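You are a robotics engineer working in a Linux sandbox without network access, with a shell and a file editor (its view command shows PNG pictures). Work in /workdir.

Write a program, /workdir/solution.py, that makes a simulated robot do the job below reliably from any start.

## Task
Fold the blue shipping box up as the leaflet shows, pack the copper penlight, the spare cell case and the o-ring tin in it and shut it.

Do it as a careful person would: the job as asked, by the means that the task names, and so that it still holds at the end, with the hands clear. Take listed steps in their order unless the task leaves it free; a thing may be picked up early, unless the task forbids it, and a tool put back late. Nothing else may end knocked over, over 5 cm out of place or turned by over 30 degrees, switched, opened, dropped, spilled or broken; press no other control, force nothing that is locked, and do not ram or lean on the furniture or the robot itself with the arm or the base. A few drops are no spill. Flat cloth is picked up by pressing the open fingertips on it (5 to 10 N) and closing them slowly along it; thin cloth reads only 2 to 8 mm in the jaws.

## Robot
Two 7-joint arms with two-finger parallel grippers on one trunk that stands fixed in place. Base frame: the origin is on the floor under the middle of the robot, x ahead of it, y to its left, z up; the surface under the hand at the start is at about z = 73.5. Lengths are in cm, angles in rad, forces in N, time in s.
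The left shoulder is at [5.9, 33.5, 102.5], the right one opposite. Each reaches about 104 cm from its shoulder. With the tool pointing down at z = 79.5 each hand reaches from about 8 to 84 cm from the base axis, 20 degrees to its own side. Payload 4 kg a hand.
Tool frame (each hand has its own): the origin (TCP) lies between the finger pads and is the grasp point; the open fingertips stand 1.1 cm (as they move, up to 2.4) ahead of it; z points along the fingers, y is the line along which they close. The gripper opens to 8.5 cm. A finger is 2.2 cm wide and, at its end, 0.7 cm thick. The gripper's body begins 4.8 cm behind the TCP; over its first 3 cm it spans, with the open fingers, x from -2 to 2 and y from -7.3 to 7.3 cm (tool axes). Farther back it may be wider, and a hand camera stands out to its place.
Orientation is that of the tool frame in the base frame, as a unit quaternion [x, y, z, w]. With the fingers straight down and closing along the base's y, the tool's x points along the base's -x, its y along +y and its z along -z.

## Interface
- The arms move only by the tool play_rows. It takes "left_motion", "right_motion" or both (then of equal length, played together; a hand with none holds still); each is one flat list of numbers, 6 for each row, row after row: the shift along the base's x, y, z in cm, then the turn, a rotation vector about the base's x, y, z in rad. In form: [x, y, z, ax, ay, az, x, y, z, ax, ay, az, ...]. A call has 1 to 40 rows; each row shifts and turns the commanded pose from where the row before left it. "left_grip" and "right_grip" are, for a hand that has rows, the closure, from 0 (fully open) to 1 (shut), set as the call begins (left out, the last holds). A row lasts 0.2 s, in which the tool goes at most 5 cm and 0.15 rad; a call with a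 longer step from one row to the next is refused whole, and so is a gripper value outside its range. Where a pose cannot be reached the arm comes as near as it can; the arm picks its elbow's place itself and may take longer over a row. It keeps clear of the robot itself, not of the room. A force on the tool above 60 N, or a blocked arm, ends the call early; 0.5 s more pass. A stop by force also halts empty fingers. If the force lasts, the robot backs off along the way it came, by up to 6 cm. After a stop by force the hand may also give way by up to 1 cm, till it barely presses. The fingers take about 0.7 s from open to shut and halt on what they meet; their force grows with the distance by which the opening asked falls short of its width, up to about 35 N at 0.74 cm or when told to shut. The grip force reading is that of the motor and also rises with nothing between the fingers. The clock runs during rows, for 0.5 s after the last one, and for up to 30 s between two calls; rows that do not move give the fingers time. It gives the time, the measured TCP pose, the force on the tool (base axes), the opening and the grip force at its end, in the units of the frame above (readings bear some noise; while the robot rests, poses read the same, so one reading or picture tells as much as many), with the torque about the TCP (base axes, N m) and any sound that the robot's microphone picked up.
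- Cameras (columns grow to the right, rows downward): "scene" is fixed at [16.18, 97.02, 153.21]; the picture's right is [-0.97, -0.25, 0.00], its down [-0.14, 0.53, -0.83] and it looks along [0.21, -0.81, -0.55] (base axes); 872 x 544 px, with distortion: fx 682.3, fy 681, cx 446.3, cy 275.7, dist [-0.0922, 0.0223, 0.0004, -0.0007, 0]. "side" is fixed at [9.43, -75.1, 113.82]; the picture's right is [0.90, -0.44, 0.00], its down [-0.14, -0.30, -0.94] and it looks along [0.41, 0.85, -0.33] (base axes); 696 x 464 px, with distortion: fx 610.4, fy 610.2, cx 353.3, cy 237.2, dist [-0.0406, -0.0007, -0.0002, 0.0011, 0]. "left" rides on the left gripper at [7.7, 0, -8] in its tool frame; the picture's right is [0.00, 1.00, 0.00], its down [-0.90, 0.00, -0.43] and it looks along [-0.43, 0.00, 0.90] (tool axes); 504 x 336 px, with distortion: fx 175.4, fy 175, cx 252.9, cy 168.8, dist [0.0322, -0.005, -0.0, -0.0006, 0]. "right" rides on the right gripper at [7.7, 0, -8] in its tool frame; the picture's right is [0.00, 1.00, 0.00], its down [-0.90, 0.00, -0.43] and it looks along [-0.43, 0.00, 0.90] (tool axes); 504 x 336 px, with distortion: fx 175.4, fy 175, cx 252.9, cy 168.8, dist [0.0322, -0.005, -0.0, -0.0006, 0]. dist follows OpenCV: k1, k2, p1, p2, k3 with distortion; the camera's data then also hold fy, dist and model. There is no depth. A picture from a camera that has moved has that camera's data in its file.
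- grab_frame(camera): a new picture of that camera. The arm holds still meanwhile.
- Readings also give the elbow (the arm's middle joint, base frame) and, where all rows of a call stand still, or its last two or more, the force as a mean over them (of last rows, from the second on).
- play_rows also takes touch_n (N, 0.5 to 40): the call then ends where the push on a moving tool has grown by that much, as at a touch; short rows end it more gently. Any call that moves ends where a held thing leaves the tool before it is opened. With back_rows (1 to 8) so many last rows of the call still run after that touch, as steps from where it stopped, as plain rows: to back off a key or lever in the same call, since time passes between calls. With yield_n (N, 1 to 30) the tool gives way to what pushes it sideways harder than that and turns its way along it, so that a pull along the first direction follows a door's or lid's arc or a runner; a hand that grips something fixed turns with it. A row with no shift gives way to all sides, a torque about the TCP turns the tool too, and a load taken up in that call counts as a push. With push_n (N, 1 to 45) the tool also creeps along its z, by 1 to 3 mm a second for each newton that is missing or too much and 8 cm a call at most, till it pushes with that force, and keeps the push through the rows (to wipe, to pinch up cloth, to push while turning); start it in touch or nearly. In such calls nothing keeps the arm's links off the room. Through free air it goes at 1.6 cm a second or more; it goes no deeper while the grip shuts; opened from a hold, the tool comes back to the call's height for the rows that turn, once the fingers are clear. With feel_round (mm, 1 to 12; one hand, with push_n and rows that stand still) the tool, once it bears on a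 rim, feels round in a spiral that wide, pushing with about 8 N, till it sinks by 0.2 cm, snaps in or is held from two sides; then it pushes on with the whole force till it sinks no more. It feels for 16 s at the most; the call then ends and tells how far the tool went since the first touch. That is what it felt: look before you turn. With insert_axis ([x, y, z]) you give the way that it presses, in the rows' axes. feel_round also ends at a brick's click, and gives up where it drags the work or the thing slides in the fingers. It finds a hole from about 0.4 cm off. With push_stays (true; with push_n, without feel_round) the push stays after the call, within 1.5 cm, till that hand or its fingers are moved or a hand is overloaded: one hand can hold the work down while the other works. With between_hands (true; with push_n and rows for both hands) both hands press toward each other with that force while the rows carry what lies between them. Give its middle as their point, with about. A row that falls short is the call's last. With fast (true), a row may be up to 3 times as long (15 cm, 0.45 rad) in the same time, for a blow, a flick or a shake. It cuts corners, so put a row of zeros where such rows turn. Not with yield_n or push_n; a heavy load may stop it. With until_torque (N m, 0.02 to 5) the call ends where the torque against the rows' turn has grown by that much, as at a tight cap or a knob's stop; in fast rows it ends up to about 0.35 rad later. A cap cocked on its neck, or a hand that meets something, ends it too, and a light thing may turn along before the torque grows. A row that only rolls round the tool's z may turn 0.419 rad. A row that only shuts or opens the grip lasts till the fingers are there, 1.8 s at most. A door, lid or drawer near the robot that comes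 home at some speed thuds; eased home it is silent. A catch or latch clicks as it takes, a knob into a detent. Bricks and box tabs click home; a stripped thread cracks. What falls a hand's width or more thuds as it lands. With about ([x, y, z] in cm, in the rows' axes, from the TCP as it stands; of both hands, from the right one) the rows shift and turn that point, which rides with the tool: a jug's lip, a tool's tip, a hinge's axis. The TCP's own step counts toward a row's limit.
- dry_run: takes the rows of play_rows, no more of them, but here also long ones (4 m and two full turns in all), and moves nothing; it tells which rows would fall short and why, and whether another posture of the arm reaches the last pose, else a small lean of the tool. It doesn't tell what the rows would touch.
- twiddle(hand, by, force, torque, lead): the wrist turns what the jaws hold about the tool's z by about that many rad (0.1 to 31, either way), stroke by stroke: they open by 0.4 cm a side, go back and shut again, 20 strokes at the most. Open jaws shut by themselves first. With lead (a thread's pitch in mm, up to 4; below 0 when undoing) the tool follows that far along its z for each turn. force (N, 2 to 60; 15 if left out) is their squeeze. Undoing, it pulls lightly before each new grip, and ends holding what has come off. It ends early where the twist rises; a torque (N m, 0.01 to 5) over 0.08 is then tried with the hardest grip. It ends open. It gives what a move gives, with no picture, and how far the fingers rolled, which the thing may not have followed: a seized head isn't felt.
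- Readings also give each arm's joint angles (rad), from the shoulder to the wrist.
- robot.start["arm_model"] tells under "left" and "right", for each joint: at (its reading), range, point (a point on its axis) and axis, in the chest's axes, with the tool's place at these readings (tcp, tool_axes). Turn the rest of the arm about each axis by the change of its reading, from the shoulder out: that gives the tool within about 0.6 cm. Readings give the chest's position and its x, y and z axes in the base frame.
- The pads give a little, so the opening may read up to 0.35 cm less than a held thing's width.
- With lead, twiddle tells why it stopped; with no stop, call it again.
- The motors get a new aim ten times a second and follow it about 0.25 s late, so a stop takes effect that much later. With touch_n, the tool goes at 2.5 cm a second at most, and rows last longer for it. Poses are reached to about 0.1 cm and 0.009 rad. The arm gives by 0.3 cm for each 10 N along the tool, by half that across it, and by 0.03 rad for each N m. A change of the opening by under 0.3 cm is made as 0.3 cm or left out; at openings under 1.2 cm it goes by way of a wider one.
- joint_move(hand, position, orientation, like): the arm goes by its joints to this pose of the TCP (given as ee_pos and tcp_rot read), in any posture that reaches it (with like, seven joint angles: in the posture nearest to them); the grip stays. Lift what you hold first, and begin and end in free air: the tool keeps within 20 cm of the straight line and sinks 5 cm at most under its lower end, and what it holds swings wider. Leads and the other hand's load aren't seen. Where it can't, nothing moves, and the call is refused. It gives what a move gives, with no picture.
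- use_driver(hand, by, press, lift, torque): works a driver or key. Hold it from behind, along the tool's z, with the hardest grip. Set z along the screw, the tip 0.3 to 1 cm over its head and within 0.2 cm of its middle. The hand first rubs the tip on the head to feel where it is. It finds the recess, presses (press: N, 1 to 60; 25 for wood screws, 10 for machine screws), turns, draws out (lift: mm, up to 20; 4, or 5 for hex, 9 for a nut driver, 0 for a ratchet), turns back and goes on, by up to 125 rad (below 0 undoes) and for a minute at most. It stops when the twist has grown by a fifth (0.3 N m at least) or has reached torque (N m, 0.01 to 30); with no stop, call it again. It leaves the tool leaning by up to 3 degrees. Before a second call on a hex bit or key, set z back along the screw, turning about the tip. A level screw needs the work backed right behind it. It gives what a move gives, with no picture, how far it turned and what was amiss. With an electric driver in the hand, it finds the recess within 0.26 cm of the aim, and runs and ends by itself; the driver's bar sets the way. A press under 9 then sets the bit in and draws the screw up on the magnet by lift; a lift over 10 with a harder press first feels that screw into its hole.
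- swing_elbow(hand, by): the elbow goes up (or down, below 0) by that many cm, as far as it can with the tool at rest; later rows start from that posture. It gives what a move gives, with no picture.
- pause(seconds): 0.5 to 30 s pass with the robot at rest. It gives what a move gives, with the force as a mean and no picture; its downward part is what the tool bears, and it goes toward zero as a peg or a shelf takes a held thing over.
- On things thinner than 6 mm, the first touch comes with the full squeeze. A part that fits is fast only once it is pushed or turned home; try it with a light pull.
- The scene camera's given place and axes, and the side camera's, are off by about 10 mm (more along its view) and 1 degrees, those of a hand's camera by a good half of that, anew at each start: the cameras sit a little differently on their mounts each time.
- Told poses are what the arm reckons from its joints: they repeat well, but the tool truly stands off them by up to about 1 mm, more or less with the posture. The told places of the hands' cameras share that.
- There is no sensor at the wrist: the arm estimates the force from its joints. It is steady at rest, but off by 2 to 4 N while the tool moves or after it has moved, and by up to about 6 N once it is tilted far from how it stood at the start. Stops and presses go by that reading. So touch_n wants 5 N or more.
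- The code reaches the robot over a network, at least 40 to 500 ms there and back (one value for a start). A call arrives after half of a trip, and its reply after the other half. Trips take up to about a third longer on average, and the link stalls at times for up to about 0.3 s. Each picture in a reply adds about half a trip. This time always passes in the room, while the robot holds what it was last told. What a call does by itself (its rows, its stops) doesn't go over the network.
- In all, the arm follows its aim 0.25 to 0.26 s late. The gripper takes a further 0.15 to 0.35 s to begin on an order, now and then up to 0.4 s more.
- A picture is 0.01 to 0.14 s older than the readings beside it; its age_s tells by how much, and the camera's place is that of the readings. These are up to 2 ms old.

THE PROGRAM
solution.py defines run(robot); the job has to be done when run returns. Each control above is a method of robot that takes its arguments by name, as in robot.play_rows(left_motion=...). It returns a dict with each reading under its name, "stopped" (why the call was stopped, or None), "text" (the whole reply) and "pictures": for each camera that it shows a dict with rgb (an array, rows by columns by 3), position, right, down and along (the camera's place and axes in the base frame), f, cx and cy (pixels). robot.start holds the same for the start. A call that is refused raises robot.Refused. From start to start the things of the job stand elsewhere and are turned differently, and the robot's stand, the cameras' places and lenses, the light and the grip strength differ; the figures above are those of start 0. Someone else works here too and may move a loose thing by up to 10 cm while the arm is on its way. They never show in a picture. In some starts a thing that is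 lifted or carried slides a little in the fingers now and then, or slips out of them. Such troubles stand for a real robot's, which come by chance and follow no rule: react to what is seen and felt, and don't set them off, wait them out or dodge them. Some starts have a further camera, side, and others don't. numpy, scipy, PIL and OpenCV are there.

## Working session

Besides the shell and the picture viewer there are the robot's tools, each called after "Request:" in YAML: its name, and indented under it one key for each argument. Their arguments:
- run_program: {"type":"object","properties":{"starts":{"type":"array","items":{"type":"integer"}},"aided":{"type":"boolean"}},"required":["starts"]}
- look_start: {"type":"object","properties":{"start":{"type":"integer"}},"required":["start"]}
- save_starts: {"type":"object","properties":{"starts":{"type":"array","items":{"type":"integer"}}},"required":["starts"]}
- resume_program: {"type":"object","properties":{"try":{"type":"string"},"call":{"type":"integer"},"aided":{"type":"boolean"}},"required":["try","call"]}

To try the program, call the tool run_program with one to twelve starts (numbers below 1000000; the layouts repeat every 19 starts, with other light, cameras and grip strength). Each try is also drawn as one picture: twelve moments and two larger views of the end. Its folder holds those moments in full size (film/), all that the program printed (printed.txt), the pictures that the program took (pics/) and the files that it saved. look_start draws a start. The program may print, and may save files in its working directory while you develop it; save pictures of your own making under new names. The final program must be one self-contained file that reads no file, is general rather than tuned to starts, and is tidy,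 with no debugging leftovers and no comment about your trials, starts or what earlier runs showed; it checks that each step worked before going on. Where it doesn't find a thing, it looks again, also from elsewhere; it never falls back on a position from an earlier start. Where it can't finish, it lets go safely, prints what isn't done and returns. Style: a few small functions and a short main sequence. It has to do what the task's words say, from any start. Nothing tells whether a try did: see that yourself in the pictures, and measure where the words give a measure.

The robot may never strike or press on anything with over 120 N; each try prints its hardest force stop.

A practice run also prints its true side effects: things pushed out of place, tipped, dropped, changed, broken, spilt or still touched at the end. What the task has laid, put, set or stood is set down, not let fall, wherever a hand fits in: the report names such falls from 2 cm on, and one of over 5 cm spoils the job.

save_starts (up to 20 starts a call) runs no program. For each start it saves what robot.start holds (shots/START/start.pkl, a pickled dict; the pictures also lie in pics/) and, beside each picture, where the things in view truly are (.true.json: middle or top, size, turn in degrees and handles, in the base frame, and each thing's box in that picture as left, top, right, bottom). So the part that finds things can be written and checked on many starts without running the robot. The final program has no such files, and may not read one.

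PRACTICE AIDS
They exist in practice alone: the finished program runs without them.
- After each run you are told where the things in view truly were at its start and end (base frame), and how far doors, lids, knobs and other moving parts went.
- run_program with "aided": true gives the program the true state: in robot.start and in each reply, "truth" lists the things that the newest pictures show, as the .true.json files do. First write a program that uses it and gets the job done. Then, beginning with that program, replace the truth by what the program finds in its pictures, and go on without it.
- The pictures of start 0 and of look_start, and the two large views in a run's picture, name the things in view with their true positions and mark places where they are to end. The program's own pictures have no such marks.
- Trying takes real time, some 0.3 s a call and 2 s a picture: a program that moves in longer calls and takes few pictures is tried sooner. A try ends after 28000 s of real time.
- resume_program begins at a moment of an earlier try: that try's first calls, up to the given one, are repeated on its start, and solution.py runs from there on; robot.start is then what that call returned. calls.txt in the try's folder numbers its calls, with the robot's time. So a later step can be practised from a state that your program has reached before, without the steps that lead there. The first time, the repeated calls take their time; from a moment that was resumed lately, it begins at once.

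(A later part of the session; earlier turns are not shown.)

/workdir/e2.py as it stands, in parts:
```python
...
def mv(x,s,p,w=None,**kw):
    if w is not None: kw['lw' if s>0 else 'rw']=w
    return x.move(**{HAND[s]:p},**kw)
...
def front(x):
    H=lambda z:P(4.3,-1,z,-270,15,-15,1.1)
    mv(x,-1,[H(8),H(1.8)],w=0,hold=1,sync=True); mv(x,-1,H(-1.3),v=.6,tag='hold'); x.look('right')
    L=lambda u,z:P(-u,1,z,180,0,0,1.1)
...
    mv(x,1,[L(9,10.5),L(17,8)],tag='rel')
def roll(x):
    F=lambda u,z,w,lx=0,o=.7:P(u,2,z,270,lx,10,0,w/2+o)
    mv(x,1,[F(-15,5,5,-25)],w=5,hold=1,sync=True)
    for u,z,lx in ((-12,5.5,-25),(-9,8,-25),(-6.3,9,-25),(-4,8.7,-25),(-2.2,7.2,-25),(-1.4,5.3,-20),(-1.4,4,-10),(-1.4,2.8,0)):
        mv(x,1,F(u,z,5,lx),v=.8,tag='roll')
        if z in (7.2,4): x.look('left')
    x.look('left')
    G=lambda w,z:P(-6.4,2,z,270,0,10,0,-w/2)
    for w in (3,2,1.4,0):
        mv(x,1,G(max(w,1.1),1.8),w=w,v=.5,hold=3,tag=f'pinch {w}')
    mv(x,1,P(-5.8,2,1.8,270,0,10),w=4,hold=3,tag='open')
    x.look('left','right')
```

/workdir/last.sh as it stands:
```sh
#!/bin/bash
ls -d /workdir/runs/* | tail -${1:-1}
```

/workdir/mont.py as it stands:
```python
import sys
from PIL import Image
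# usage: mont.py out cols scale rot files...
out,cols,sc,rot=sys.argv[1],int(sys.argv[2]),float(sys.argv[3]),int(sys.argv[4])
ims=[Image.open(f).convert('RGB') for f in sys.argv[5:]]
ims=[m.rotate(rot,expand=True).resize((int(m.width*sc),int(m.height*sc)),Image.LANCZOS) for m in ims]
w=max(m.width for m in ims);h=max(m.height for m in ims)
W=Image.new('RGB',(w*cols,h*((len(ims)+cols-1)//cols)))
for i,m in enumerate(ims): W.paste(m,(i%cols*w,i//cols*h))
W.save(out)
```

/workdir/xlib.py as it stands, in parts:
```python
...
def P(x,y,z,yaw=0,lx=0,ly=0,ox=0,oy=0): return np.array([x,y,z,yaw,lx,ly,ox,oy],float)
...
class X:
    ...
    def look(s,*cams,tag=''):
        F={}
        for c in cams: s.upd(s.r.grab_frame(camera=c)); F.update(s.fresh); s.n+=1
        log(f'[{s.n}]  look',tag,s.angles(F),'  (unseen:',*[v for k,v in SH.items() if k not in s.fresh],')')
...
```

View /tmp/a.png

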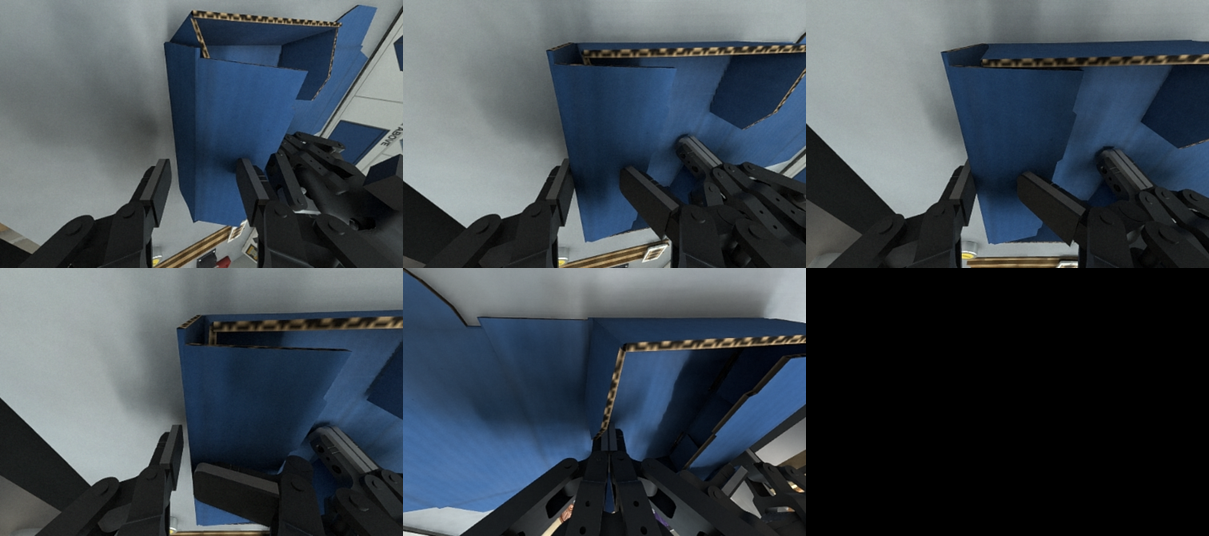

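```bash
cd /workdir
python3 - <<'E'
s=open('e2.py').read()
b=s.index("def roll")
s=s[:b]+'''def roll(x):
    F=lambda u,z,w,lx=0,o=.7:P(u,2,z,270,lx,10,0,w/2+o)
    mv(x,1,[F(-15,5,5,-25)],w=5,hold=1,sync=True)
    for u,z,lx,o in ((-12.3,5.5,-25,.7),(-9.3,8,-25,.7),(-6.6,9,-25,.7),(-4.4,8.7,-20,.7),(-2.8,7.3,-10,.7),(-2.1,5.5,0,.35),(-2.2,3.8,0,0)):
        mv(x,1,F(u,z,5,lx,o),v=.8,tag='roll')
        if z in (7.3,3.8): x.look('left')
    G=lambda w,z,u=-6.8:P(u,2,z,270,0,10,0,-w/2)
    for w,z in ((4,2.6),(3,1.8),(2,1.4)):
        mv(x,1,G(w,z),w=w,v=.5,hold=1,tag=f'pinch {w}')
    x.look('left')
    mv(x,1,G(0,1.4,-5.8),w=1.2,v=.5,hold=3,tag=f'pinch')
    mv(x,1,G(0,1.4,-5.8),w=0,v=.5,hold=3,tag=f'pinch')
    mv(x,1,P(-5.8,2,1.8,270,0,10),w=4,hold=3,tag='open')
    x.look('left','right')
'''
open('e2.py','w').write(s)
E
cat > m.py <<'E'
def run(robot):
    x=X(robot,(45.35,-1.7,1))
    roll(x)
E
cat xlib.py e2.py m.py > solution.py
```

```text
(no output)
```

Request:
resume_program:
  try: "015_start7"
  call: 72
  aided: true

```text
start 7: the program ran to its end; ended at 189 s after 19 calls; force stops 0; side effects: box is still touched; box inner is still touched; picture: runs/016_start7/film.png
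truly, at the start (base frame, cm): blue shipping box middle [44.4, -1.7, 73.6], turned -91.0 degrees; copper penlight middle [54.6, 16.9, 74.5], turned 6.0 degrees; blue shipping box inside top [44.5, -1.7, 73.8], turned -91.0 degrees; spare cell case middle [58.6, -24.8, 74.4], turned -50.0 degrees; o-ring tin middle [32.0, -28.5, 74.4], turned -46.0 degrees; blue shipping box left back ear middle [53.1, 9.7, 73.6], turned to 0.0 degrees (shut 90.0, open 0.0); yellow fuse middle [50.5, 29.5, 75.6], turned -90.0 degrees; blue shipping box left side middle [44.6, 9.9, 73.6], turned to 0.0 degrees (shut 90.0, open 0.0); blue shipping box left lid wing middle [61.5, 8.4, 73.6], turned to 0.0 degrees (shut 90.0, open 0.0); fuse stand middle [50.5, 29.5, 74.2], turned -90.0 degrees; ribbed parts rest middle [45.0, -41.5, 74.1], turned -90.0 degrees; lamp thumb nut middle [46.5, -55.0, 82.3], turned -90.0 degrees; pack cell middle [37.6, 30.8, 77.1], turned -90.0 degrees; burnt board middle [55.5, -41.5, 74.9], turned -90.0 degrees; blue shipping box left front ear middle [35.9, 10.0, 73.6], turned to -0.0 degrees (shut 90.0, open 0.0); blue shipping box back wall middle [52.9, -1.9, 73.6], turned to -0.0 degrees (shut 90.0, open 0.0)
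truly, at the end (base frame, cm): blue shipping box middle [45.3, -1.7, 73.6], turned -89.0 degrees; copper penlight middle [55.3, 17.5, 74.5], turned -15.0 degrees; blue shipping box inside top [45.5, -1.7, 73.8], turned -89.0 degrees; spare cell case middle [58.6, -24.8, 74.4], turned -50.0 degrees; o-ring tin middle [32.0, -28.5, 74.4], turned -46.0 degrees; blue shipping box wall top middle [38.8, -1.8, 78.5], turned to 83.2 degrees (shut 90.0, open 0.0); blue shipping box inner wall middle [41.4, -1.7, 78.9], turned to 7.1 degrees (shut 90.0, open 0.0); blue shipping box front wall middle [38.8, -1.8, 76.0], turned to 81.2 degrees (shut 90.0, open 0.0); blue shipping box back wall middle [53.9, -1.6, 73.7], turned to 0.1 degrees (shut 90.0, open 0.0); blue shipping box left front ear middle [40.0, 4.7, 76.3], turned to 99.9 degrees (shut 90.0, open 0.0); blue shipping box right back ear middle [51.6, -8.3, 76.2], turned to 82.3 degrees (shut 90.0, open 0.0); blue shipping box left back ear middle [51.3, 5.0, 76.3], turned to 84.8 degrees (shut 90.0, open 0.0); blue shipping box right front ear middle [39.8, -8.1, 76.2], turned to 93.7 degrees (shut 90.0, open 0.0); blue shipping box left side middle [45.2, 7.7, 76.1], turned to 85.1 degrees (shut 90.0, open 0.0); blue shipping box right side middle [45.4, -11.0, 76.1], turned to 86.1 degrees (shut 90.0, open 0.0); blue shipping box lid middle [62.0, -1.5, 73.7], turned to -0.2 degrees (shut 90.0, open 0.0)
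truly, parts that move: blue shipping box left back ear turns from 90 (shut) to 0 (open) degrees: 0 at the start, 0 to 84.9 on the way, 84.8 at the end; blue shipping box left side turns from 90 (shut) to 0 (open) degrees: 0 at the start, 0 to 85.2 on the way, 85.1 at the end; blue shipping box left lid wing turns from 90 (shut) to 0 (open) degrees: 0 at the start, 0 to 0.1 on the way, 0.1 at the end; blue shipping box left front ear turns from 90 (shut) to 0 (open) degrees: -0 at the start, -0 to 118.3 on the way, 99.9 at the end; blue shipping box back wall turns from 90 (shut) to 0 (open) degrees: -0 at the start, -0 to 0.3 on the way, 0.1 at the end; blue shipping box right side turns from 90 (shut) to 0 (open) degrees: 77.6 at the start, 74.5 to 86.2 on the way, 86.1 at the end; blue shipping box right front ear turns from 90 (shut) to 0 (open) degrees: 78.9 at the start, 78.8 to 118.2 on the way, 93.7 at the end; blue shipping box right back ear turns from 90 (shut) to 0 (open) degrees: 82.4 at the start, 82.3 to 82.4 on the way, 82.3 at the end
```

```bash
cd /workdir; cat $(./last.sh)/log.txt; P=$(./last.sh)/pics; python3 mont.py /tmp/a.png 3 0.8 0 $(ls $P/*png | tail -5)
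```

```text
[2] roll l:-12.33,1.92,5.47 F -0,-0,1 w5.0 | LS=72 RS=76 LFE=83 RFE=79 LBE=85 RBE=82 FW=40 TOP=19 IW=2
[3] roll l:-9.40,1.95,7.97 F -1,1,-0 w5.0 | FW=59 TOP=23 IW=4
[4] roll l:-6.65,1.94,9.00 F -2,-0,1 w5.0 | RS=75 RFE=84 FW=74 TOP=25 IW=5
[5] roll l:-4.47,1.92,8.65 F -2,-0,1 w5.0 | LFE=92 RFE=91 FW=87 TOP=28 IW=6
[6] roll l:-2.82,1.92,7.47 F -3,-2,4 w5.0 | LS=73 LFE=108 RFE=110 FW=95 TOP=36 IW=10
[7]  look  |    (unseen: FLAP LW RW )
[8] roll l:-1.80,1.83,6.09 F 1,-2,9 w5.2 | LS=76 RS=76 LFE=118 RFE=118 TOP=52 IW=13
[9] roll l:-2.05,1.83,4.25 F 2,-2,6 w5.5 | LS=82 RS=83 LFE=110 RFE=107 FW=85 TOP=74
[10]  look  | IW=12   (unseen: FLAP LW RW )
[11] pinch 4 l:-6.73,1.82,3.07 F -0,-2,7 w4.6 | RS=84 LFE=111 FW=90 TOP=71 IW=8
[12] pinch 3 l:-6.55,1.77,2.62 F 1,-3,12 w4.5 | LFE=106 RFE=101 FW=87 TOP=73 IW=10
[13] pinch 2 l:-6.59,1.78,2.40 F 1,-2,14 w4.6 | LS=84 RS=86 LFE=99 RFE=93 FW=80 TOP=80 IW=11
[14]  look  |    (unseen: FLAP LW RW )
[15] pinch l:-5.73,1.79,2.36 F -0,-1,14 w4.6 | LFE=98 RFE=92 FW=79 TOP=82
[16] pinch l:-5.75,1.79,2.34 F -0,-1,14 w4.6 | 
  !! stopped stopped in row 4 (left hand): the held thing left the tool; the commanded pose is now the measured one
  !! stopped in row 4 (left hand) the held thing left the tool; the commanded pose is now the measured one
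[17] open l:-5.60,1.82,2.38 F -0,0,4 w4.7 | LFE=100 RFE=93 FW=81 TOP=84 IW=7
[19]  look  |    (unseen: FLAP LW RW )
```

View /tmp/a.png

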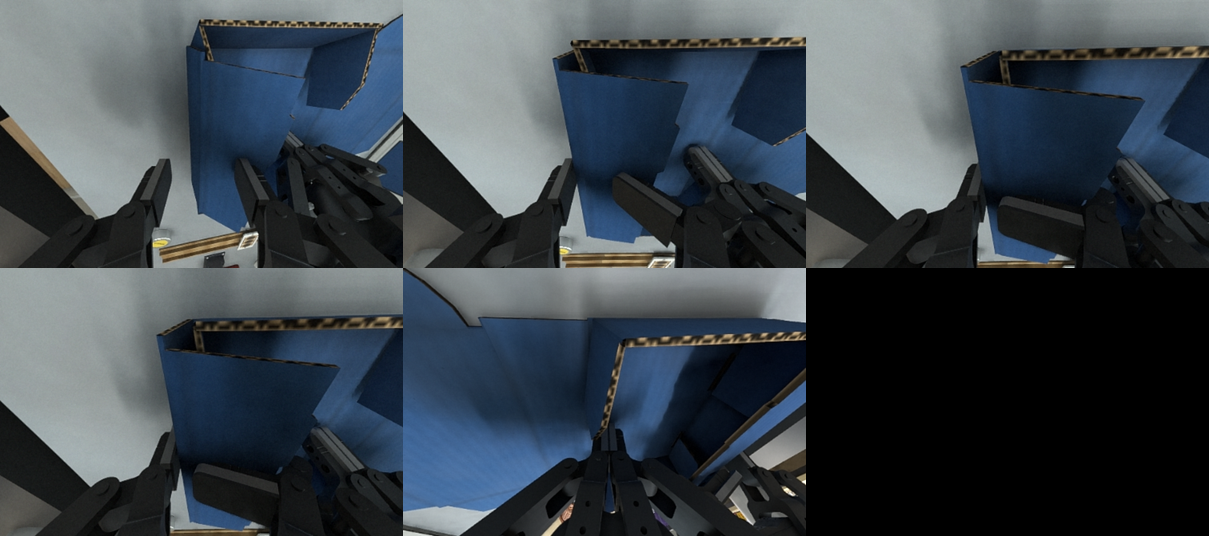

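```bash
cd /workdir; python3 - <<'E'
s=open('e2.py').read()
b=s.index("def roll")
s=s[:b]+'''def roll(x):
    F=lambda u,z,w,lx=0,o=.7:P(u,2,z,270,lx,10,0,w/2+o)
    mv(x,1,[F(-15,5,4.5,-25)],w=4.5,hold=1,sync=True)
    for u,z,lx,o in ((-12.3,5.5,-25,.7),(-9.3,7.7,-30,.7),(-6.6,8.3,-35,.7),(-4.9,7.8,-35,.7),(-3.6,6.4,-35,0),(-2.9,5.1,-35,0),(-2.4,3.4,-25,0)):
        mv(x,1,F(u,z,4.5,lx,o),v=.8,tag='roll')
        if z in (6.4,3.4): x.look('left')
    for w,u,z,lx in ((3,-3.5,2.2,-15),(2,-4.4,1.6,-5)):
        mv(x,1,F(u,z,w,lx,0),w=w,v=.5,hold=1,tag=f'pinch {w}')
    x.look('left')
    G=P(-5.8,2,1.4,270,0,10)
    mv(x,1,G,w=1.2,v=.5,hold=3,tag=f'pinch')
    mv(x,1,G,w=0.5,v=.5,hold=3,tag=f'pinch')
    mv(x,1,G,w=0,v=.5,hold=3,tag=f'pinch')
    mv(x,1,P(-5.8,2,1.8,270,0,10),w=4,hold=3,tag='open')
    x.look('left','right')
'''
open('e2.py','w').write(s)
E
cat xlib.py e2.py m.py > solution.py
```

```text
(no output)
```

Request:
resume_program:
  try: "015_start7"
  call: 72
  aided: true

```text
start 7: the program ran to its end; ended at 183 s after 19 calls; force stops 0; side effects: box is still touched; box inner is still touched; picture: runs/017_start7/film.png
truly, at the start (base frame, cm): blue shipping box middle [44.4, -1.7, 73.6], turned -91.0 degrees; copper penlight middle [54.6, 16.9, 74.5], turned 6.0 degrees; blue shipping box inside top [44.5, -1.7, 73.8], turned -91.0 degrees; spare cell case middle [58.6, -24.8, 74.4], turned -50.0 degrees; o-ring tin middle [32.0, -28.5, 74.4], turned -46.0 degrees; blue shipping box left back ear middle [53.1, 9.7, 73.6], turned to 0.0 degrees (shut 90.0, open 0.0); yellow fuse middle [50.5, 29.5, 75.6], turned -90.0 degrees; blue shipping box left side middle [44.6, 9.9, 73.6], turned to 0.0 degrees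 (shut 90.0, open 0.0); blue shipping box left lid wing middle [61.5, 8.4, 73.6], turned to 0.0 degrees (shut 90.0, open 0.0); fuse stand middle [50.5, 29.5, 74.2], turned -90.0 degrees; ribbed parts rest middle [45.0, -41.5, 74.1], turned -90.0 degrees; lamp thumb nut middle [46.5, -55.0, 82.3], turned -90.0 degrees; pack cell middle [37.6, 30.8, 77.1], turned -90.0 degrees; burnt board middle [55.5, -41.5, 74.9], turned -90.0 degrees; blue shipping box left front ear middle [35.9, 10.0, 73.6], turned to -0.0 degrees (shut 90.0, open 0.0); blue shipping box back wall middle [52.9, -1.9, 73.6], turned to -0.0 degrees (shut 90.0, open 0.0)
truly, at the end (base frame, cm): blue shipping box middle [45.8, -1.6, 73.6], turned -89.0 degrees; copper penlight middle [55.3, 17.5, 74.5], turned -15.0 degrees; blue shipping box inside top [46.0, -1.6, 73.8], turned -89.0 degrees; spare cell case middle [58.6, -24.8, 74.4], turned -50.0 degrees; o-ring tin middle [32.0, -28.5, 74.4], turned -46.0 degrees; blue shipping box wall top middle [39.2, -1.7, 78.4], turned to 90.4 degrees (shut 90.0, open 0.0); blue shipping box front wall middle [39.2, -1.7, 76.0], turned to 80.2 degrees (shut 90.0, open 0.0); blue shipping box inner wall middle [41.9, -1.7, 78.6], turned to 5.9 degrees (shut 90.0, open 0.0); blue shipping box back wall middle [54.4, -1.5, 73.7], turned to 0.1 degrees (shut 90.0, open 0.0); blue shipping box left front ear middle [41.1, 5.0, 76.2], turned to 115.5 degrees (shut 90.0, open 0.0); blue shipping box right back ear middle [52.1, -8.1, 76.2], turned to 82.2 degrees (shut 90.0, open 0.0); blue shipping box left back ear middle [51.8, 5.1, 76.2], turned to 84.7 degrees (shut 90.0, open 0.0); blue shipping box right front ear middle [40.8, -8.1, 76.2], turned to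 103.7 degrees (shut 90.0, open 0.0); blue shipping box left side middle [45.6, 7.7, 76.1], turned to 86.4 degrees (shut 90.0, open 0.0); blue shipping box right side middle [46.0, -10.9, 76.1], turned to 87.4 degrees (shut 90.0, open 0.0); blue shipping box lid middle [62.4, -1.3, 73.7], turned to -0.1 degrees (shut 90.0, open 0.0)
truly, parts that move: blue shipping box left back ear turns from 90 (shut) to 0 (open) degrees: 0 at the start, 0 to 84.8 on the way, 84.7 at the end; blue shipping box left side turns from 90 (shut) to 0 (open) degrees: 0 at the start, 0 to 88.5 on the way, 86.4 at the end; blue shipping box left lid wing turns from 90 (shut) to 0 (open) degrees: 0 at the start, 0 to 0 on the way, 0 at the end; blue shipping box left front ear turns from 90 (shut) to 0 (open) degrees: -0 at the start, -0 to 142.3 on the way, 115.5 at the end; blue shipping box back wall turns from 90 (shut) to 0 (open) degrees: -0 at the start, -0 to 0.3 on the way, 0.1 at the end; blue shipping box right back ear turns from 90 (shut) to 0 (open) degrees: 82.4 at the start, 82.2 to 82.4 on the way, 82.2 at the end; blue shipping box inner wall turns from 90 (shut) to 0 (open) degrees: 0.6 at the start, 0.6 to 10.3 on the way, 5.9 at the end; blue shipping box right side turns from 90 (shut) to 0 (open) degrees: 76.1 at the start, 72.9 to 88.8 on the way, 87.4 at the end
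```

```bash
cd /workdir; cat $(./last.sh)/log.txt; P=$(./last.sh)/pics; python3 mont.py /tmp/a.png 3 0.8 0 $(ls $P/*png | tail -5)
```

```text
[2] roll l:-12.30,1.97,5.44 F 0,0,1 w4.5 | LS=72 RS=76 LFE=83 RFE=79 LBE=85 RBE=82 FW=40 TOP=19 IW=2
[3] roll l:-9.33,1.97,7.67 F -1,1,0 w4.5 | FW=59 TOP=22 IW=3
[4] roll l:-6.67,1.90,8.19 F -2,-1,2 w4.5 | RS=75 RFE=85 FW=75 TOP=25 IW=4
[5] roll l:-4.89,1.95,7.84 F -1,1,3 w4.5 | LFE=94 RFE=92 FW=88
[6] roll l:-3.78,1.91,6.49 F -3,0,5 w4.6 | LFE=115 RFE=123 FW=97 TOP=40 IW=9
[7]  look  |    (unseen: FLAP LW RW )
[8] roll l:-3.06,1.93,5.74 F -5,2,17 w4.7 | RS=73 LFE=134 RFE=143 FW=101 TOP=51 IW=10
[9] roll l:-1.66,1.77,5.27 F 5,5,34 w5.3 | LS=74 RS=74 LFE=142 RFE=142 FW=100 TOP=60
[10]  look  |    (unseen: FLAP LW RW )
  !! stopped stopped in row 5 (left hand): the held thing left the tool; the commanded pose is now the measured one
  !! stopped in row 5 (left hand) the held thing left the tool; the commanded pose is now the measured one
[11] pinch 3 l:-5.09,1.65,2.37 F -2,1,3 w4.3 | box 0.5,0.1,-0.0 0 tilt0  LS=76 RS=78 LFE=111 RFE=106 FW=75 TOP=82 IW=8
[12] pinch 2 l:-3.90,1.71,2.39 F 3,-4,11 w4.3 | LS=81 RS=83 LFE=122 RFE=115 FW=82 TOP=82
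[13]  look  |    (unseen: FLAP LW RW )
[14] pinch l:-5.42,1.71,2.13 F 1,-2,10 w4.2 | LS=88 RS=88 RFE=111 FW=79 TOP=91 IW=9
[15] pinch l:-5.46,1.72,2.12 F 0,-2,10 w4.2 | LFE=121
[16] pinch l:-5.46,1.74,2.11 F 0,-2,11 w4.2 | TOP=92
  !! stopped stopped in row 4 (left hand): the held thing left the tool; the commanded pose is now the measured one
  !! stopped in row 4 (left hand) the held thing left the tool; the commanded pose is now the measured one
[17] open l:-5.60,1.81,2.34 F 0,-1,5 w4.6 | LS=86 LFE=116 RFE=104 FW=80 TOP=90 IW=6
[19]  look  |    (unseen: FLAP LW RW )
```

View /tmp/a.png

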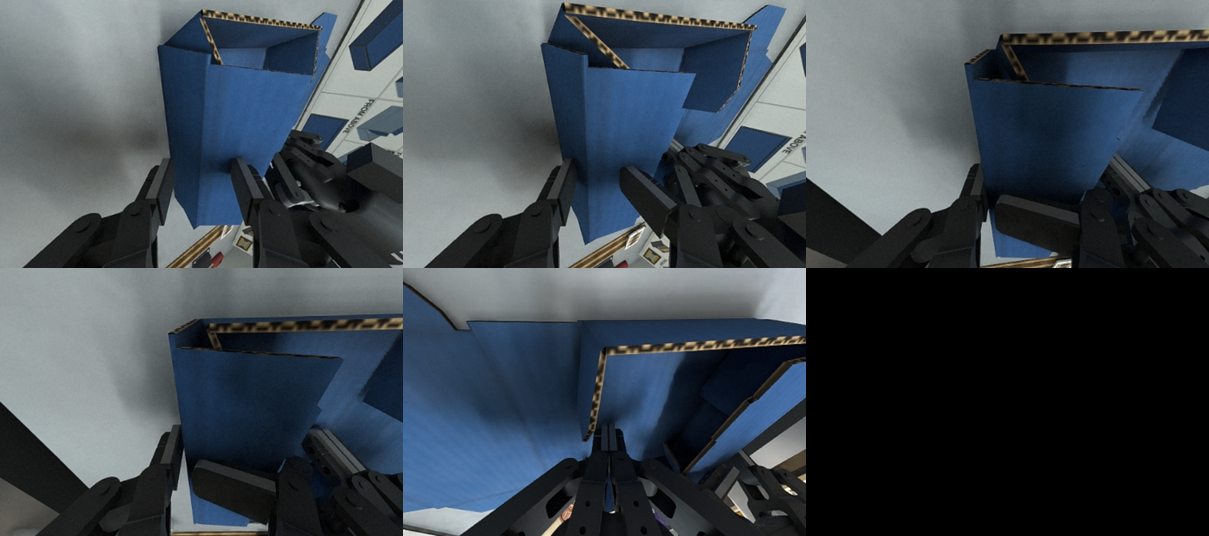

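```bash
cd /workdir && ls && cat xlib.py && cat e2.py && cat m.py
```

```text
e1.py
e2.py
geo.py
last.sh
m.py
mont.py
pics
runs
shots
showtruth.py
solution.py
start0
vis.py
xlib.py
import numpy as np, json
from scipy.spatial.transform import Rotation as Rot
np.set_printoptions(precision=2,suppress=True,linewidth=200)
DOWN = Rot.from_quat([0,1,0,0])
TABLE=73.5
rad=np.radians
def log(*a):
    with open('log.txt','a') as f: print(*a,file=f)
def fmt(v,n=2): return ','.join(f'{x:.{n}f}' for x in v)
def tip(w): return 1.1+np.sqrt(5.75**2-(3.7-(8.54-w)/2)**2)-4.4
def rz(d): return Rot.from_rotvec([0,0,rad(d)])
def cos(d): return np.cos(rad(d))
def sin(d): return np.sin(rad(d))
def P(x,y,z,yaw=0,lx=0,ly=0,ox=0,oy=0): return np.array([x,y,z,yaw,lx,ly,ox,oy],float)
SH={'left side':'LS','right side':'RS','left front ear':'LFE','right front ear':'RFE','left back ear':'LBE','right back ear':'RBE','front wall':'FW','wall top':'TOP','inner wall':'IW','back wall':'BW','lid':'LID','lid flap':'FLAP','left lid wing':'LW','right lid wing':'RW'}
class X:
    def __init__(s,robot,box=None):
        s.r=robot; s.o=st=robot.start; s.n=0; s.shown={}
        s.w={h:st[h+'_width'] for h in ('left','right')}
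        s.T={}; s.upd(st); s.pose={}; s.par={}
        for h in s.w: s.pose[h]=(np.array(st[h+'_ee_pos']),Rot.from_quat(st[h+'_tcp_rot']))
        if 'box' not in s.T and box is None: s.look('left','right')
        s.frame(box)
    def upd(s,o):
        s.fresh={t['name'].replace('blue shipping box','').strip() or 'box':t for t in o.get('truth',[])}
        s.T.update(s.fresh)
    def frame(s,box=None):
        if box is None: b=s.T['box']; box=(b['centre'][0],b['centre'][1],b['yaw']+90)
        s.c=np.array([box[0],box[1],TABLE]); s.R=rz(box[2]); s.yaw=box[2]
        for h in s.w: s.par[h]=s.params(h)
    def params(s,h):
        p,Rw=s.pose[h]; R=s.R.inv()*Rw*DOWN.inv(); up=R.apply([0,0,1]); a=np.degrees(np.arccos(min(1,up[2])))
        l=up[:2]/max(1e-9,np.hypot(*up[:2]))*a
        yaw=np.degrees((Rot.from_rotvec(rad([-l[1],l[0],0])).inv()*R).as_rotvec()[2])
        yaw=(yaw+s.yaw+35)%360-35-s.yaw if h=='left' else (yaw+s.yaw-35)%360-325-s.yaw
        return P(*s.R.inv().apply(p+Rw.apply([0,0,tip(s.w[h])])-s.c),yaw,*l)
    def world(s,h,q):
        Rw=s.R*Rot.from_rotvec(rad([-q[5],q[4],0]))*rz(q[3])*DOWN
        return s.c+s.R.apply(q[:3])-Rw.apply([q[6],q[7],tip(s.w[h])]),Rw
    def where(s,h):
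        R=Rot.from_quat(s.o[h+'_tcp_rot'])
        return s.R.inv().apply(np.array(s.o[h+'_ee_pos'])+R.apply([*s.par[h][6:],tip(s.o[h+'_width'])])-s.c)
    def force(s,h): return s.R.inv().apply(s.o[h+'_wrist_force'])
    def move(s,left=None,right=None,v=3.0,lw=None,rw=None,hold=0,tag=None,sync=False,**kw):
        Q={h:(p if isinstance(p,list) else [p]) for h,p in (('left',left),('right',right)) if p is not None}
        for h,w in (('left',lw),('right',rw)):
            if w is not None:
                s.w[h]=w; kw[h+'_grip']=float(np.clip(1-w/8.5,0,1)); Q.setdefault(h,[s.par[h]])
        n=max(len(p) for p in Q.values()); rows={h:[] for h in Q}
        for i in range(n):
            G={h:p[min(i,len(p)-1)] for h,p in Q.items()}
            for k in range(1,200):
                W={h:[s.pose[h]]+[s.world(h,s.par[h]+(G[h]-s.par[h])*j/k) for j in range(1,k+1)] for h in G}
                D={h:[np.r_[b[0]-a[0],(b[1]*a[1].inv()).as_rotvec()] for a,b in zip(w,w[1:])] for h,w in W.items()}
                if all(np.linalg.norm(d[:3])<4.8 and np.linalg.norm(d[3:])<.145 for h in D for d in D[h]) and all(np.linalg.norm((G[h]-s.par[h])[:3])/k<=v for h in G): break
            for h in G: rows[h]+=D[h]; s.pose[h]=W[h][-1]; s.par[h]=G[h]
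        for h in Q: rows[h]+=[np.zeros(6)]*hold
        N=len(next(iter(rows.values())))
        for a in range(0,N,40):
            s.o=o=s.r.play_rows(**{h+'_motion':[float(x) for x in np.ravel(rows[h][a:a+40])] for h in Q},**kw); s.n+=1
            s.upd(o); short=False
            for k in o:
                if not k.startswith(('left_','right_','chest','left joints','right joints')) and k not in('text','time','truth','pictures') and o[k]: log('  !!',k,o[k]); short|='out of reach' in k
            if o['stopped'] or short or 'push_n' in kw:
                for h in Q: s.pose[h]=(np.array(o[h+'_ee_pos']),Rot.from_quat(o[h+'_tcp_rot'])); s.par[h]=s.params(h)
                break
        if sync:
            for h in Q: s.pose[h]=(np.array(o[h+'_ee_pos']),Rot.from_quat(o[h+'_tcp_rot']))
        if tag is not None: log(f'[{s.n}]',tag,*[f"{h[0]}:{fmt(s.where(h))} F {fmt(s.force(h),0)} w{o[h+'_width']:.1f}" for h in Q],s.angles(s.fresh))
        return o
    def angles(s,F):
        b=F.get('box'); t=''
        if b:
            d=s.R.inv().apply(np.array(b['centre'])-s.c)-[0,0,.1]; dy=(b['yaw']+90-s.yaw+180)%360-180
            if np.abs(d).max()>.12 or abs(dy)>.6 or b['tilt']: t=f"box {fmt(d,1)} {dy:.0f} tilt{b['tilt']} "
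        out=[]
        if t!=s.shown.get('box',''): out.append(t or 'box home'); s.shown['box']=t
        for k,v in SH.items():
            if k in F and abs(F[k]['now']-s.shown.get(k,0))>.9: out.append(f"{v}={F[k]['now']:.0f}"); s.shown[k]=F[k]['now']
        return '| '+' '.join(out)
    def look(s,*cams,tag=''):
        F={}
        for c in cams: s.upd(s.r.grab_frame(camera=c)); F.update(s.fresh); s.n+=1
        log(f'[{s.n}]  look',tag,s.angles(F),'  (unseen:',*[v for k,v in SH.items() if k not in s.fresh],')')
    def pause(s,t): s.o=s.r.pause(seconds=t); s.upd(s.o); s.n+=1; log(f'[{s.n}]  pause',t,s.angles(s.fresh))
HAND={1:'left',-1:'right'}
def mv(x,s,p,w=None,**kw):
    if w is not None: kw['lw' if s>0 else 'rw']=w
    return x.move(**{HAND[s]:p},**kw)
def hold(x,s):
    H=lambda z:P(0,s*3,z,s*270,0,s*20,1.1)
    mv(x,s,[H(8),H(1.5)],w=0,hold=1,sync=True); mv(x,s,H(-1.0),v=.6,tag='hold')
def unhold(x,s):
    mv(x,s,[P(0,s*3,8,s*270,0,s*20),P(0,s*16,8,s*270)])
def side(x,s,T=5):
    L=lambda y,z:P(0,s*y,z,s*270,0,0,-1.1)
    mv(x,s,[L(15,8),L(14.8,.6)],w=0,hold=1,sync=True); mv(x,s,[L(14.7,-0.15),L(13.1,-.15)],v=.5,tag='edge')
    mv(x,s,[L(9.15+3.9*cos(a),3.9*sin(a)) for a in range(10,61,10)],v=1,tag='lifted')
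    A=lambda a,r=3.6:L(9.15+r*cos(a)+.15*sin(a),.2+r*sin(a)-.15*cos(a))
    mv(x,s,[A(a) for a in range(75,136,15)],v=1.2,tag='over')
    x.pause(T)
    mv(x,s,[A(a) for a in (120,100,80,60)]+[L(13,4),L(13,8)],v=1.5,tag='rel')
def ear(x,s,e,w=2.8,deep=2.6):
    E=lambda u,v,z=1.5,l=35,w=0:P(e*(5.83+u),s*(9.5-v),z,s*180,0,s*l,0,s*(w/2+.7))
    mv(x,s,[E(5.4,-3.5,8,0),E(5.4,-3)],w=0)
    mv(x,s,[E(5.4,1.0)],v=1.2,tag='ear a')
    mv(x,s,[E(4.5,3.0)],v=1.2,tag='ear a')
    mv(x,s,[E(2.4,4.2,2,10)],v=1.2,tag='ear a')
    mv(x,s,[E(2.4,4.2,2.2,10,4.5)],w=4.5,hold=3,tag='open')
    mv(x,s,[E(-1.5,4.2,2.8,10,4.5)],v=1.2,tag='ear b')
    mv(x,s,[E(-deep,w-.1,2.8,10,w)],w=w,v=.6,hold=3,tag='ear b'); x.look(HAND[s])
    mv(x,s,[E(2.8,2.5,3,10,w),E(2.8,2.5,8,0,w)],v=1.5,tag='ear c')
def front(x):
    H=lambda z:P(4.3,-1,z,-270,15,-15,1.1)
    mv(x,-1,[H(8),H(1.8)],w=0,hold=1,sync=True); mv(x,-1,H(-1.3),v=.6,tag='hold'); x.look('right')
    L=lambda u,z:P(-u,1,z,180,0,0,1.1)
    mv(x,1,[L(17.3,8),L(17.2,.6)],w=0,hold=1,sync=True); mv(x,1,[L(17.1,-.15),L(15.45,-.15)],v=.5,tag='edge')
    for A in ((7,15),(22,30),(40,50),(60,70),(80,89)): mv(x,1,[L(6.15+r*cos(a),r*sin(a)) for a in A for r in [np.interp(a,[0,25],[9.3,8.9])]],v=1,tag=f'b{A}')
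    mv(x,1,[L(9,10.5),L(17,8)],tag='rel')
def roll(x):
    F=lambda u,z,w,lx=0,o=.7:P(u,2,z,270,lx,10,0,w/2+o)
    mv(x,1,[F(-15,5,4.5,-25)],w=4.5,hold=1,sync=True)
    for u,z,lx,o in ((-12.3,5.5,-25,.7),(-9.3,7.7,-30,.7),(-6.6,8.3,-35,.7),(-4.9,7.8,-35,.7),(-3.6,6.4,-35,0),(-2.9,5.1,-35,0),(-2.4,3.4,-25,0)):
        mv(x,1,F(u,z,4.5,lx,o),v=.8,tag='roll')
        if z in (6.4,3.4): x.look('left')
    for w,u,z,lx in ((3,-3.5,2.2,-15),(2,-4.4,1.6,-5)):
        mv(x,1,F(u,z,w,lx,0),w=w,v=.5,hold=1,tag=f'pinch {w}')
    x.look('left')
    G=P(-5.8,2,1.4,270,0,10)
    mv(x,1,G,w=1.2,v=.5,hold=3,tag=f'pinch')
    mv(x,1,G,w=0.5,v=.5,hold=3,tag=f'pinch')
    mv(x,1,G,w=0,v=.5,hold=3,tag=f'pinch')
    mv(x,1,P(-5.8,2,1.8,270,0,10),w=4,hold=3,tag='open')
    x.look('left','right')
def run(robot):
    x=X(robot,(45.35,-1.7,1))
    roll(x)
```

```bash
cd /workdir && ls runs && cat vis.py && cat mont.py && cat last.sh && cat geo.py && cat showtruth.py
```

```text
002_start0
003_start7
004_start7
005_start7
006_start7
007_start7
008_start7
009_start7
010_start7
011_start7
012_start7
013_start7
014_start7
015_start7
016_start7
017_start7
import json,cv2,numpy as np
def load(p):
    d=json.load(open(p+'.json')); d['rgb']=cv2.imread(p+'.png')[:,:,::-1].copy()
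    for k in ('position','right','down','along','dist'): d[k]=np.array(d[k],float)
    return d
def project(c,P):
    q=np.asarray(P,float)-c['position']; z=q@c['along']; x=q@c['right']/z; y=q@c['down']/z
    k1,k2,p1,p2,k3=c['dist']; r=x*x+y*y; g=1+k1*r+k2*r*r+k3*r**3
    u=c['f']*(x*g+2*p1*x*y+p2*(r+2*x*x))+c['cx']; v=c['fy']*(y*g+p1*(r+2*y*y)+2*p2*x*y)+c['cy']
    bad=(z<=0)|(r>4)
    return np.stack([np.where(bad,-1e4,u),np.where(bad,-1e4,v)],-1)
def ortho(c,ctr,yaw,xr,yr,z,s):
    X,Y=np.meshgrid(np.arange(xr[0],xr[1],1/s),np.arange(yr[1],yr[0],-1/s))
    ca,sa=np.cos(yaw),np.sin(yaw)
    P=np.stack([ctr[0]+ca*X-sa*Y,ctr[1]+sa*X+ca*Y,X*0+z],-1)
    uv=project(c,P).astype(np.float32)
    return cv2.remap(c['rgb'],uv[...,0],uv[...,1],cv2.INTER_CUBIC)
import sys
from PIL import Image
# usage: mont.py out cols scale rot files...
out,cols,sc,rot=sys.argv[1],int(sys.argv[2]),float(sys.argv[3]),int(sys.argv[4])
ims=[Image.open(f).convert('RGB') for f in sys.argv[5:]]
ims=[m.rotate(rot,expand=True).resize((int(m.width*sc),int(m.height*sc)),Image.LANCZOS) for m in ims]
w=max(m.width for m in ims);h=max(m.height for m in ims)
W=Image.new('RGB',(w*cols,h*((len(ims)+cols-1)//cols)))
for i,m in enumerate(ims): W.paste(m,(i%cols*w,i//cols*h))
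W.save(out)
#!/bin/bash
ls -d /workdir/runs/* | tail -${1:-1}
import json,sys,glob,pickle,numpy as np
from collections import defaultdict
parts=defaultdict(list); others=defaultdict(list)
for s in range(19):
    seen={}
    for f in sorted(glob.glob(f'shots/{s}/pics/*.true.json')):
        for t in json.load(open(f))['things']:
            seen.setdefault(t['name'],t)
    d=pickle.load(open(f'shots/{s}/start.pkl','rb'))
    b=seen.get('blue shipping box')
    g=lambda n:(seen[n]['centre'],seen[n]['yaw']) if n in seen else None
    print(s,b['centre'],b['yaw'],b['size'],g('copper penlight'),g('spare cell case'),g('o-ring tin'),d['left_ee_pos'],d['right_ee_pos'],d['chest position'])
    a=np.radians(b['yaw']+90); R=np.array([[np.cos(a),np.sin(a),0],[-np.sin(a),np.cos(a),0],[0,0,1]]); c=np.array(b['centre'])
    for n,t in seen.items():
        if 'pivot' in t and 'shipping' in n:
            parts[n].append(np.r_[R@(t['centre']-c),R@(t['pivot']-c),R@t['axis'],R@(np.array(t.get('handles',[c])[0])-c),t['shut_open']])
        elif 'inside' in n: parts[n].append(np.r_[R@(t['top']-c),t['size']])
        elif 'centre' in t: others[n].append(t['centre'])
np.set_printoptions(precision=2,suppress=True,linewidth=200)
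for n,v in sorted(parts.items()): print(n,len(v),np.mean(v,0),np.std(v,0).max().round(2))
for n,v in sorted(others.items()): print(n,len(v),np.min(v,0),np.max(v,0))
import json,sys,glob
for s in sys.argv[1:]:
    seen={}
    for f in sorted(glob.glob(f'shots/{s}/pics/*.true.json')):
        for t in json.load(open(f))['things']:
            seen.setdefault(t['name'],t)
    print('--',s)
    for n,t in seen.items():
        if any(k in n for k in ['box','penl','cell case','tin']):
            t=dict(t);t.pop('box',None);print(t)
    print([n for n in seen if not any(k in n for k in ['box','penl','cell case','tin'])])
```

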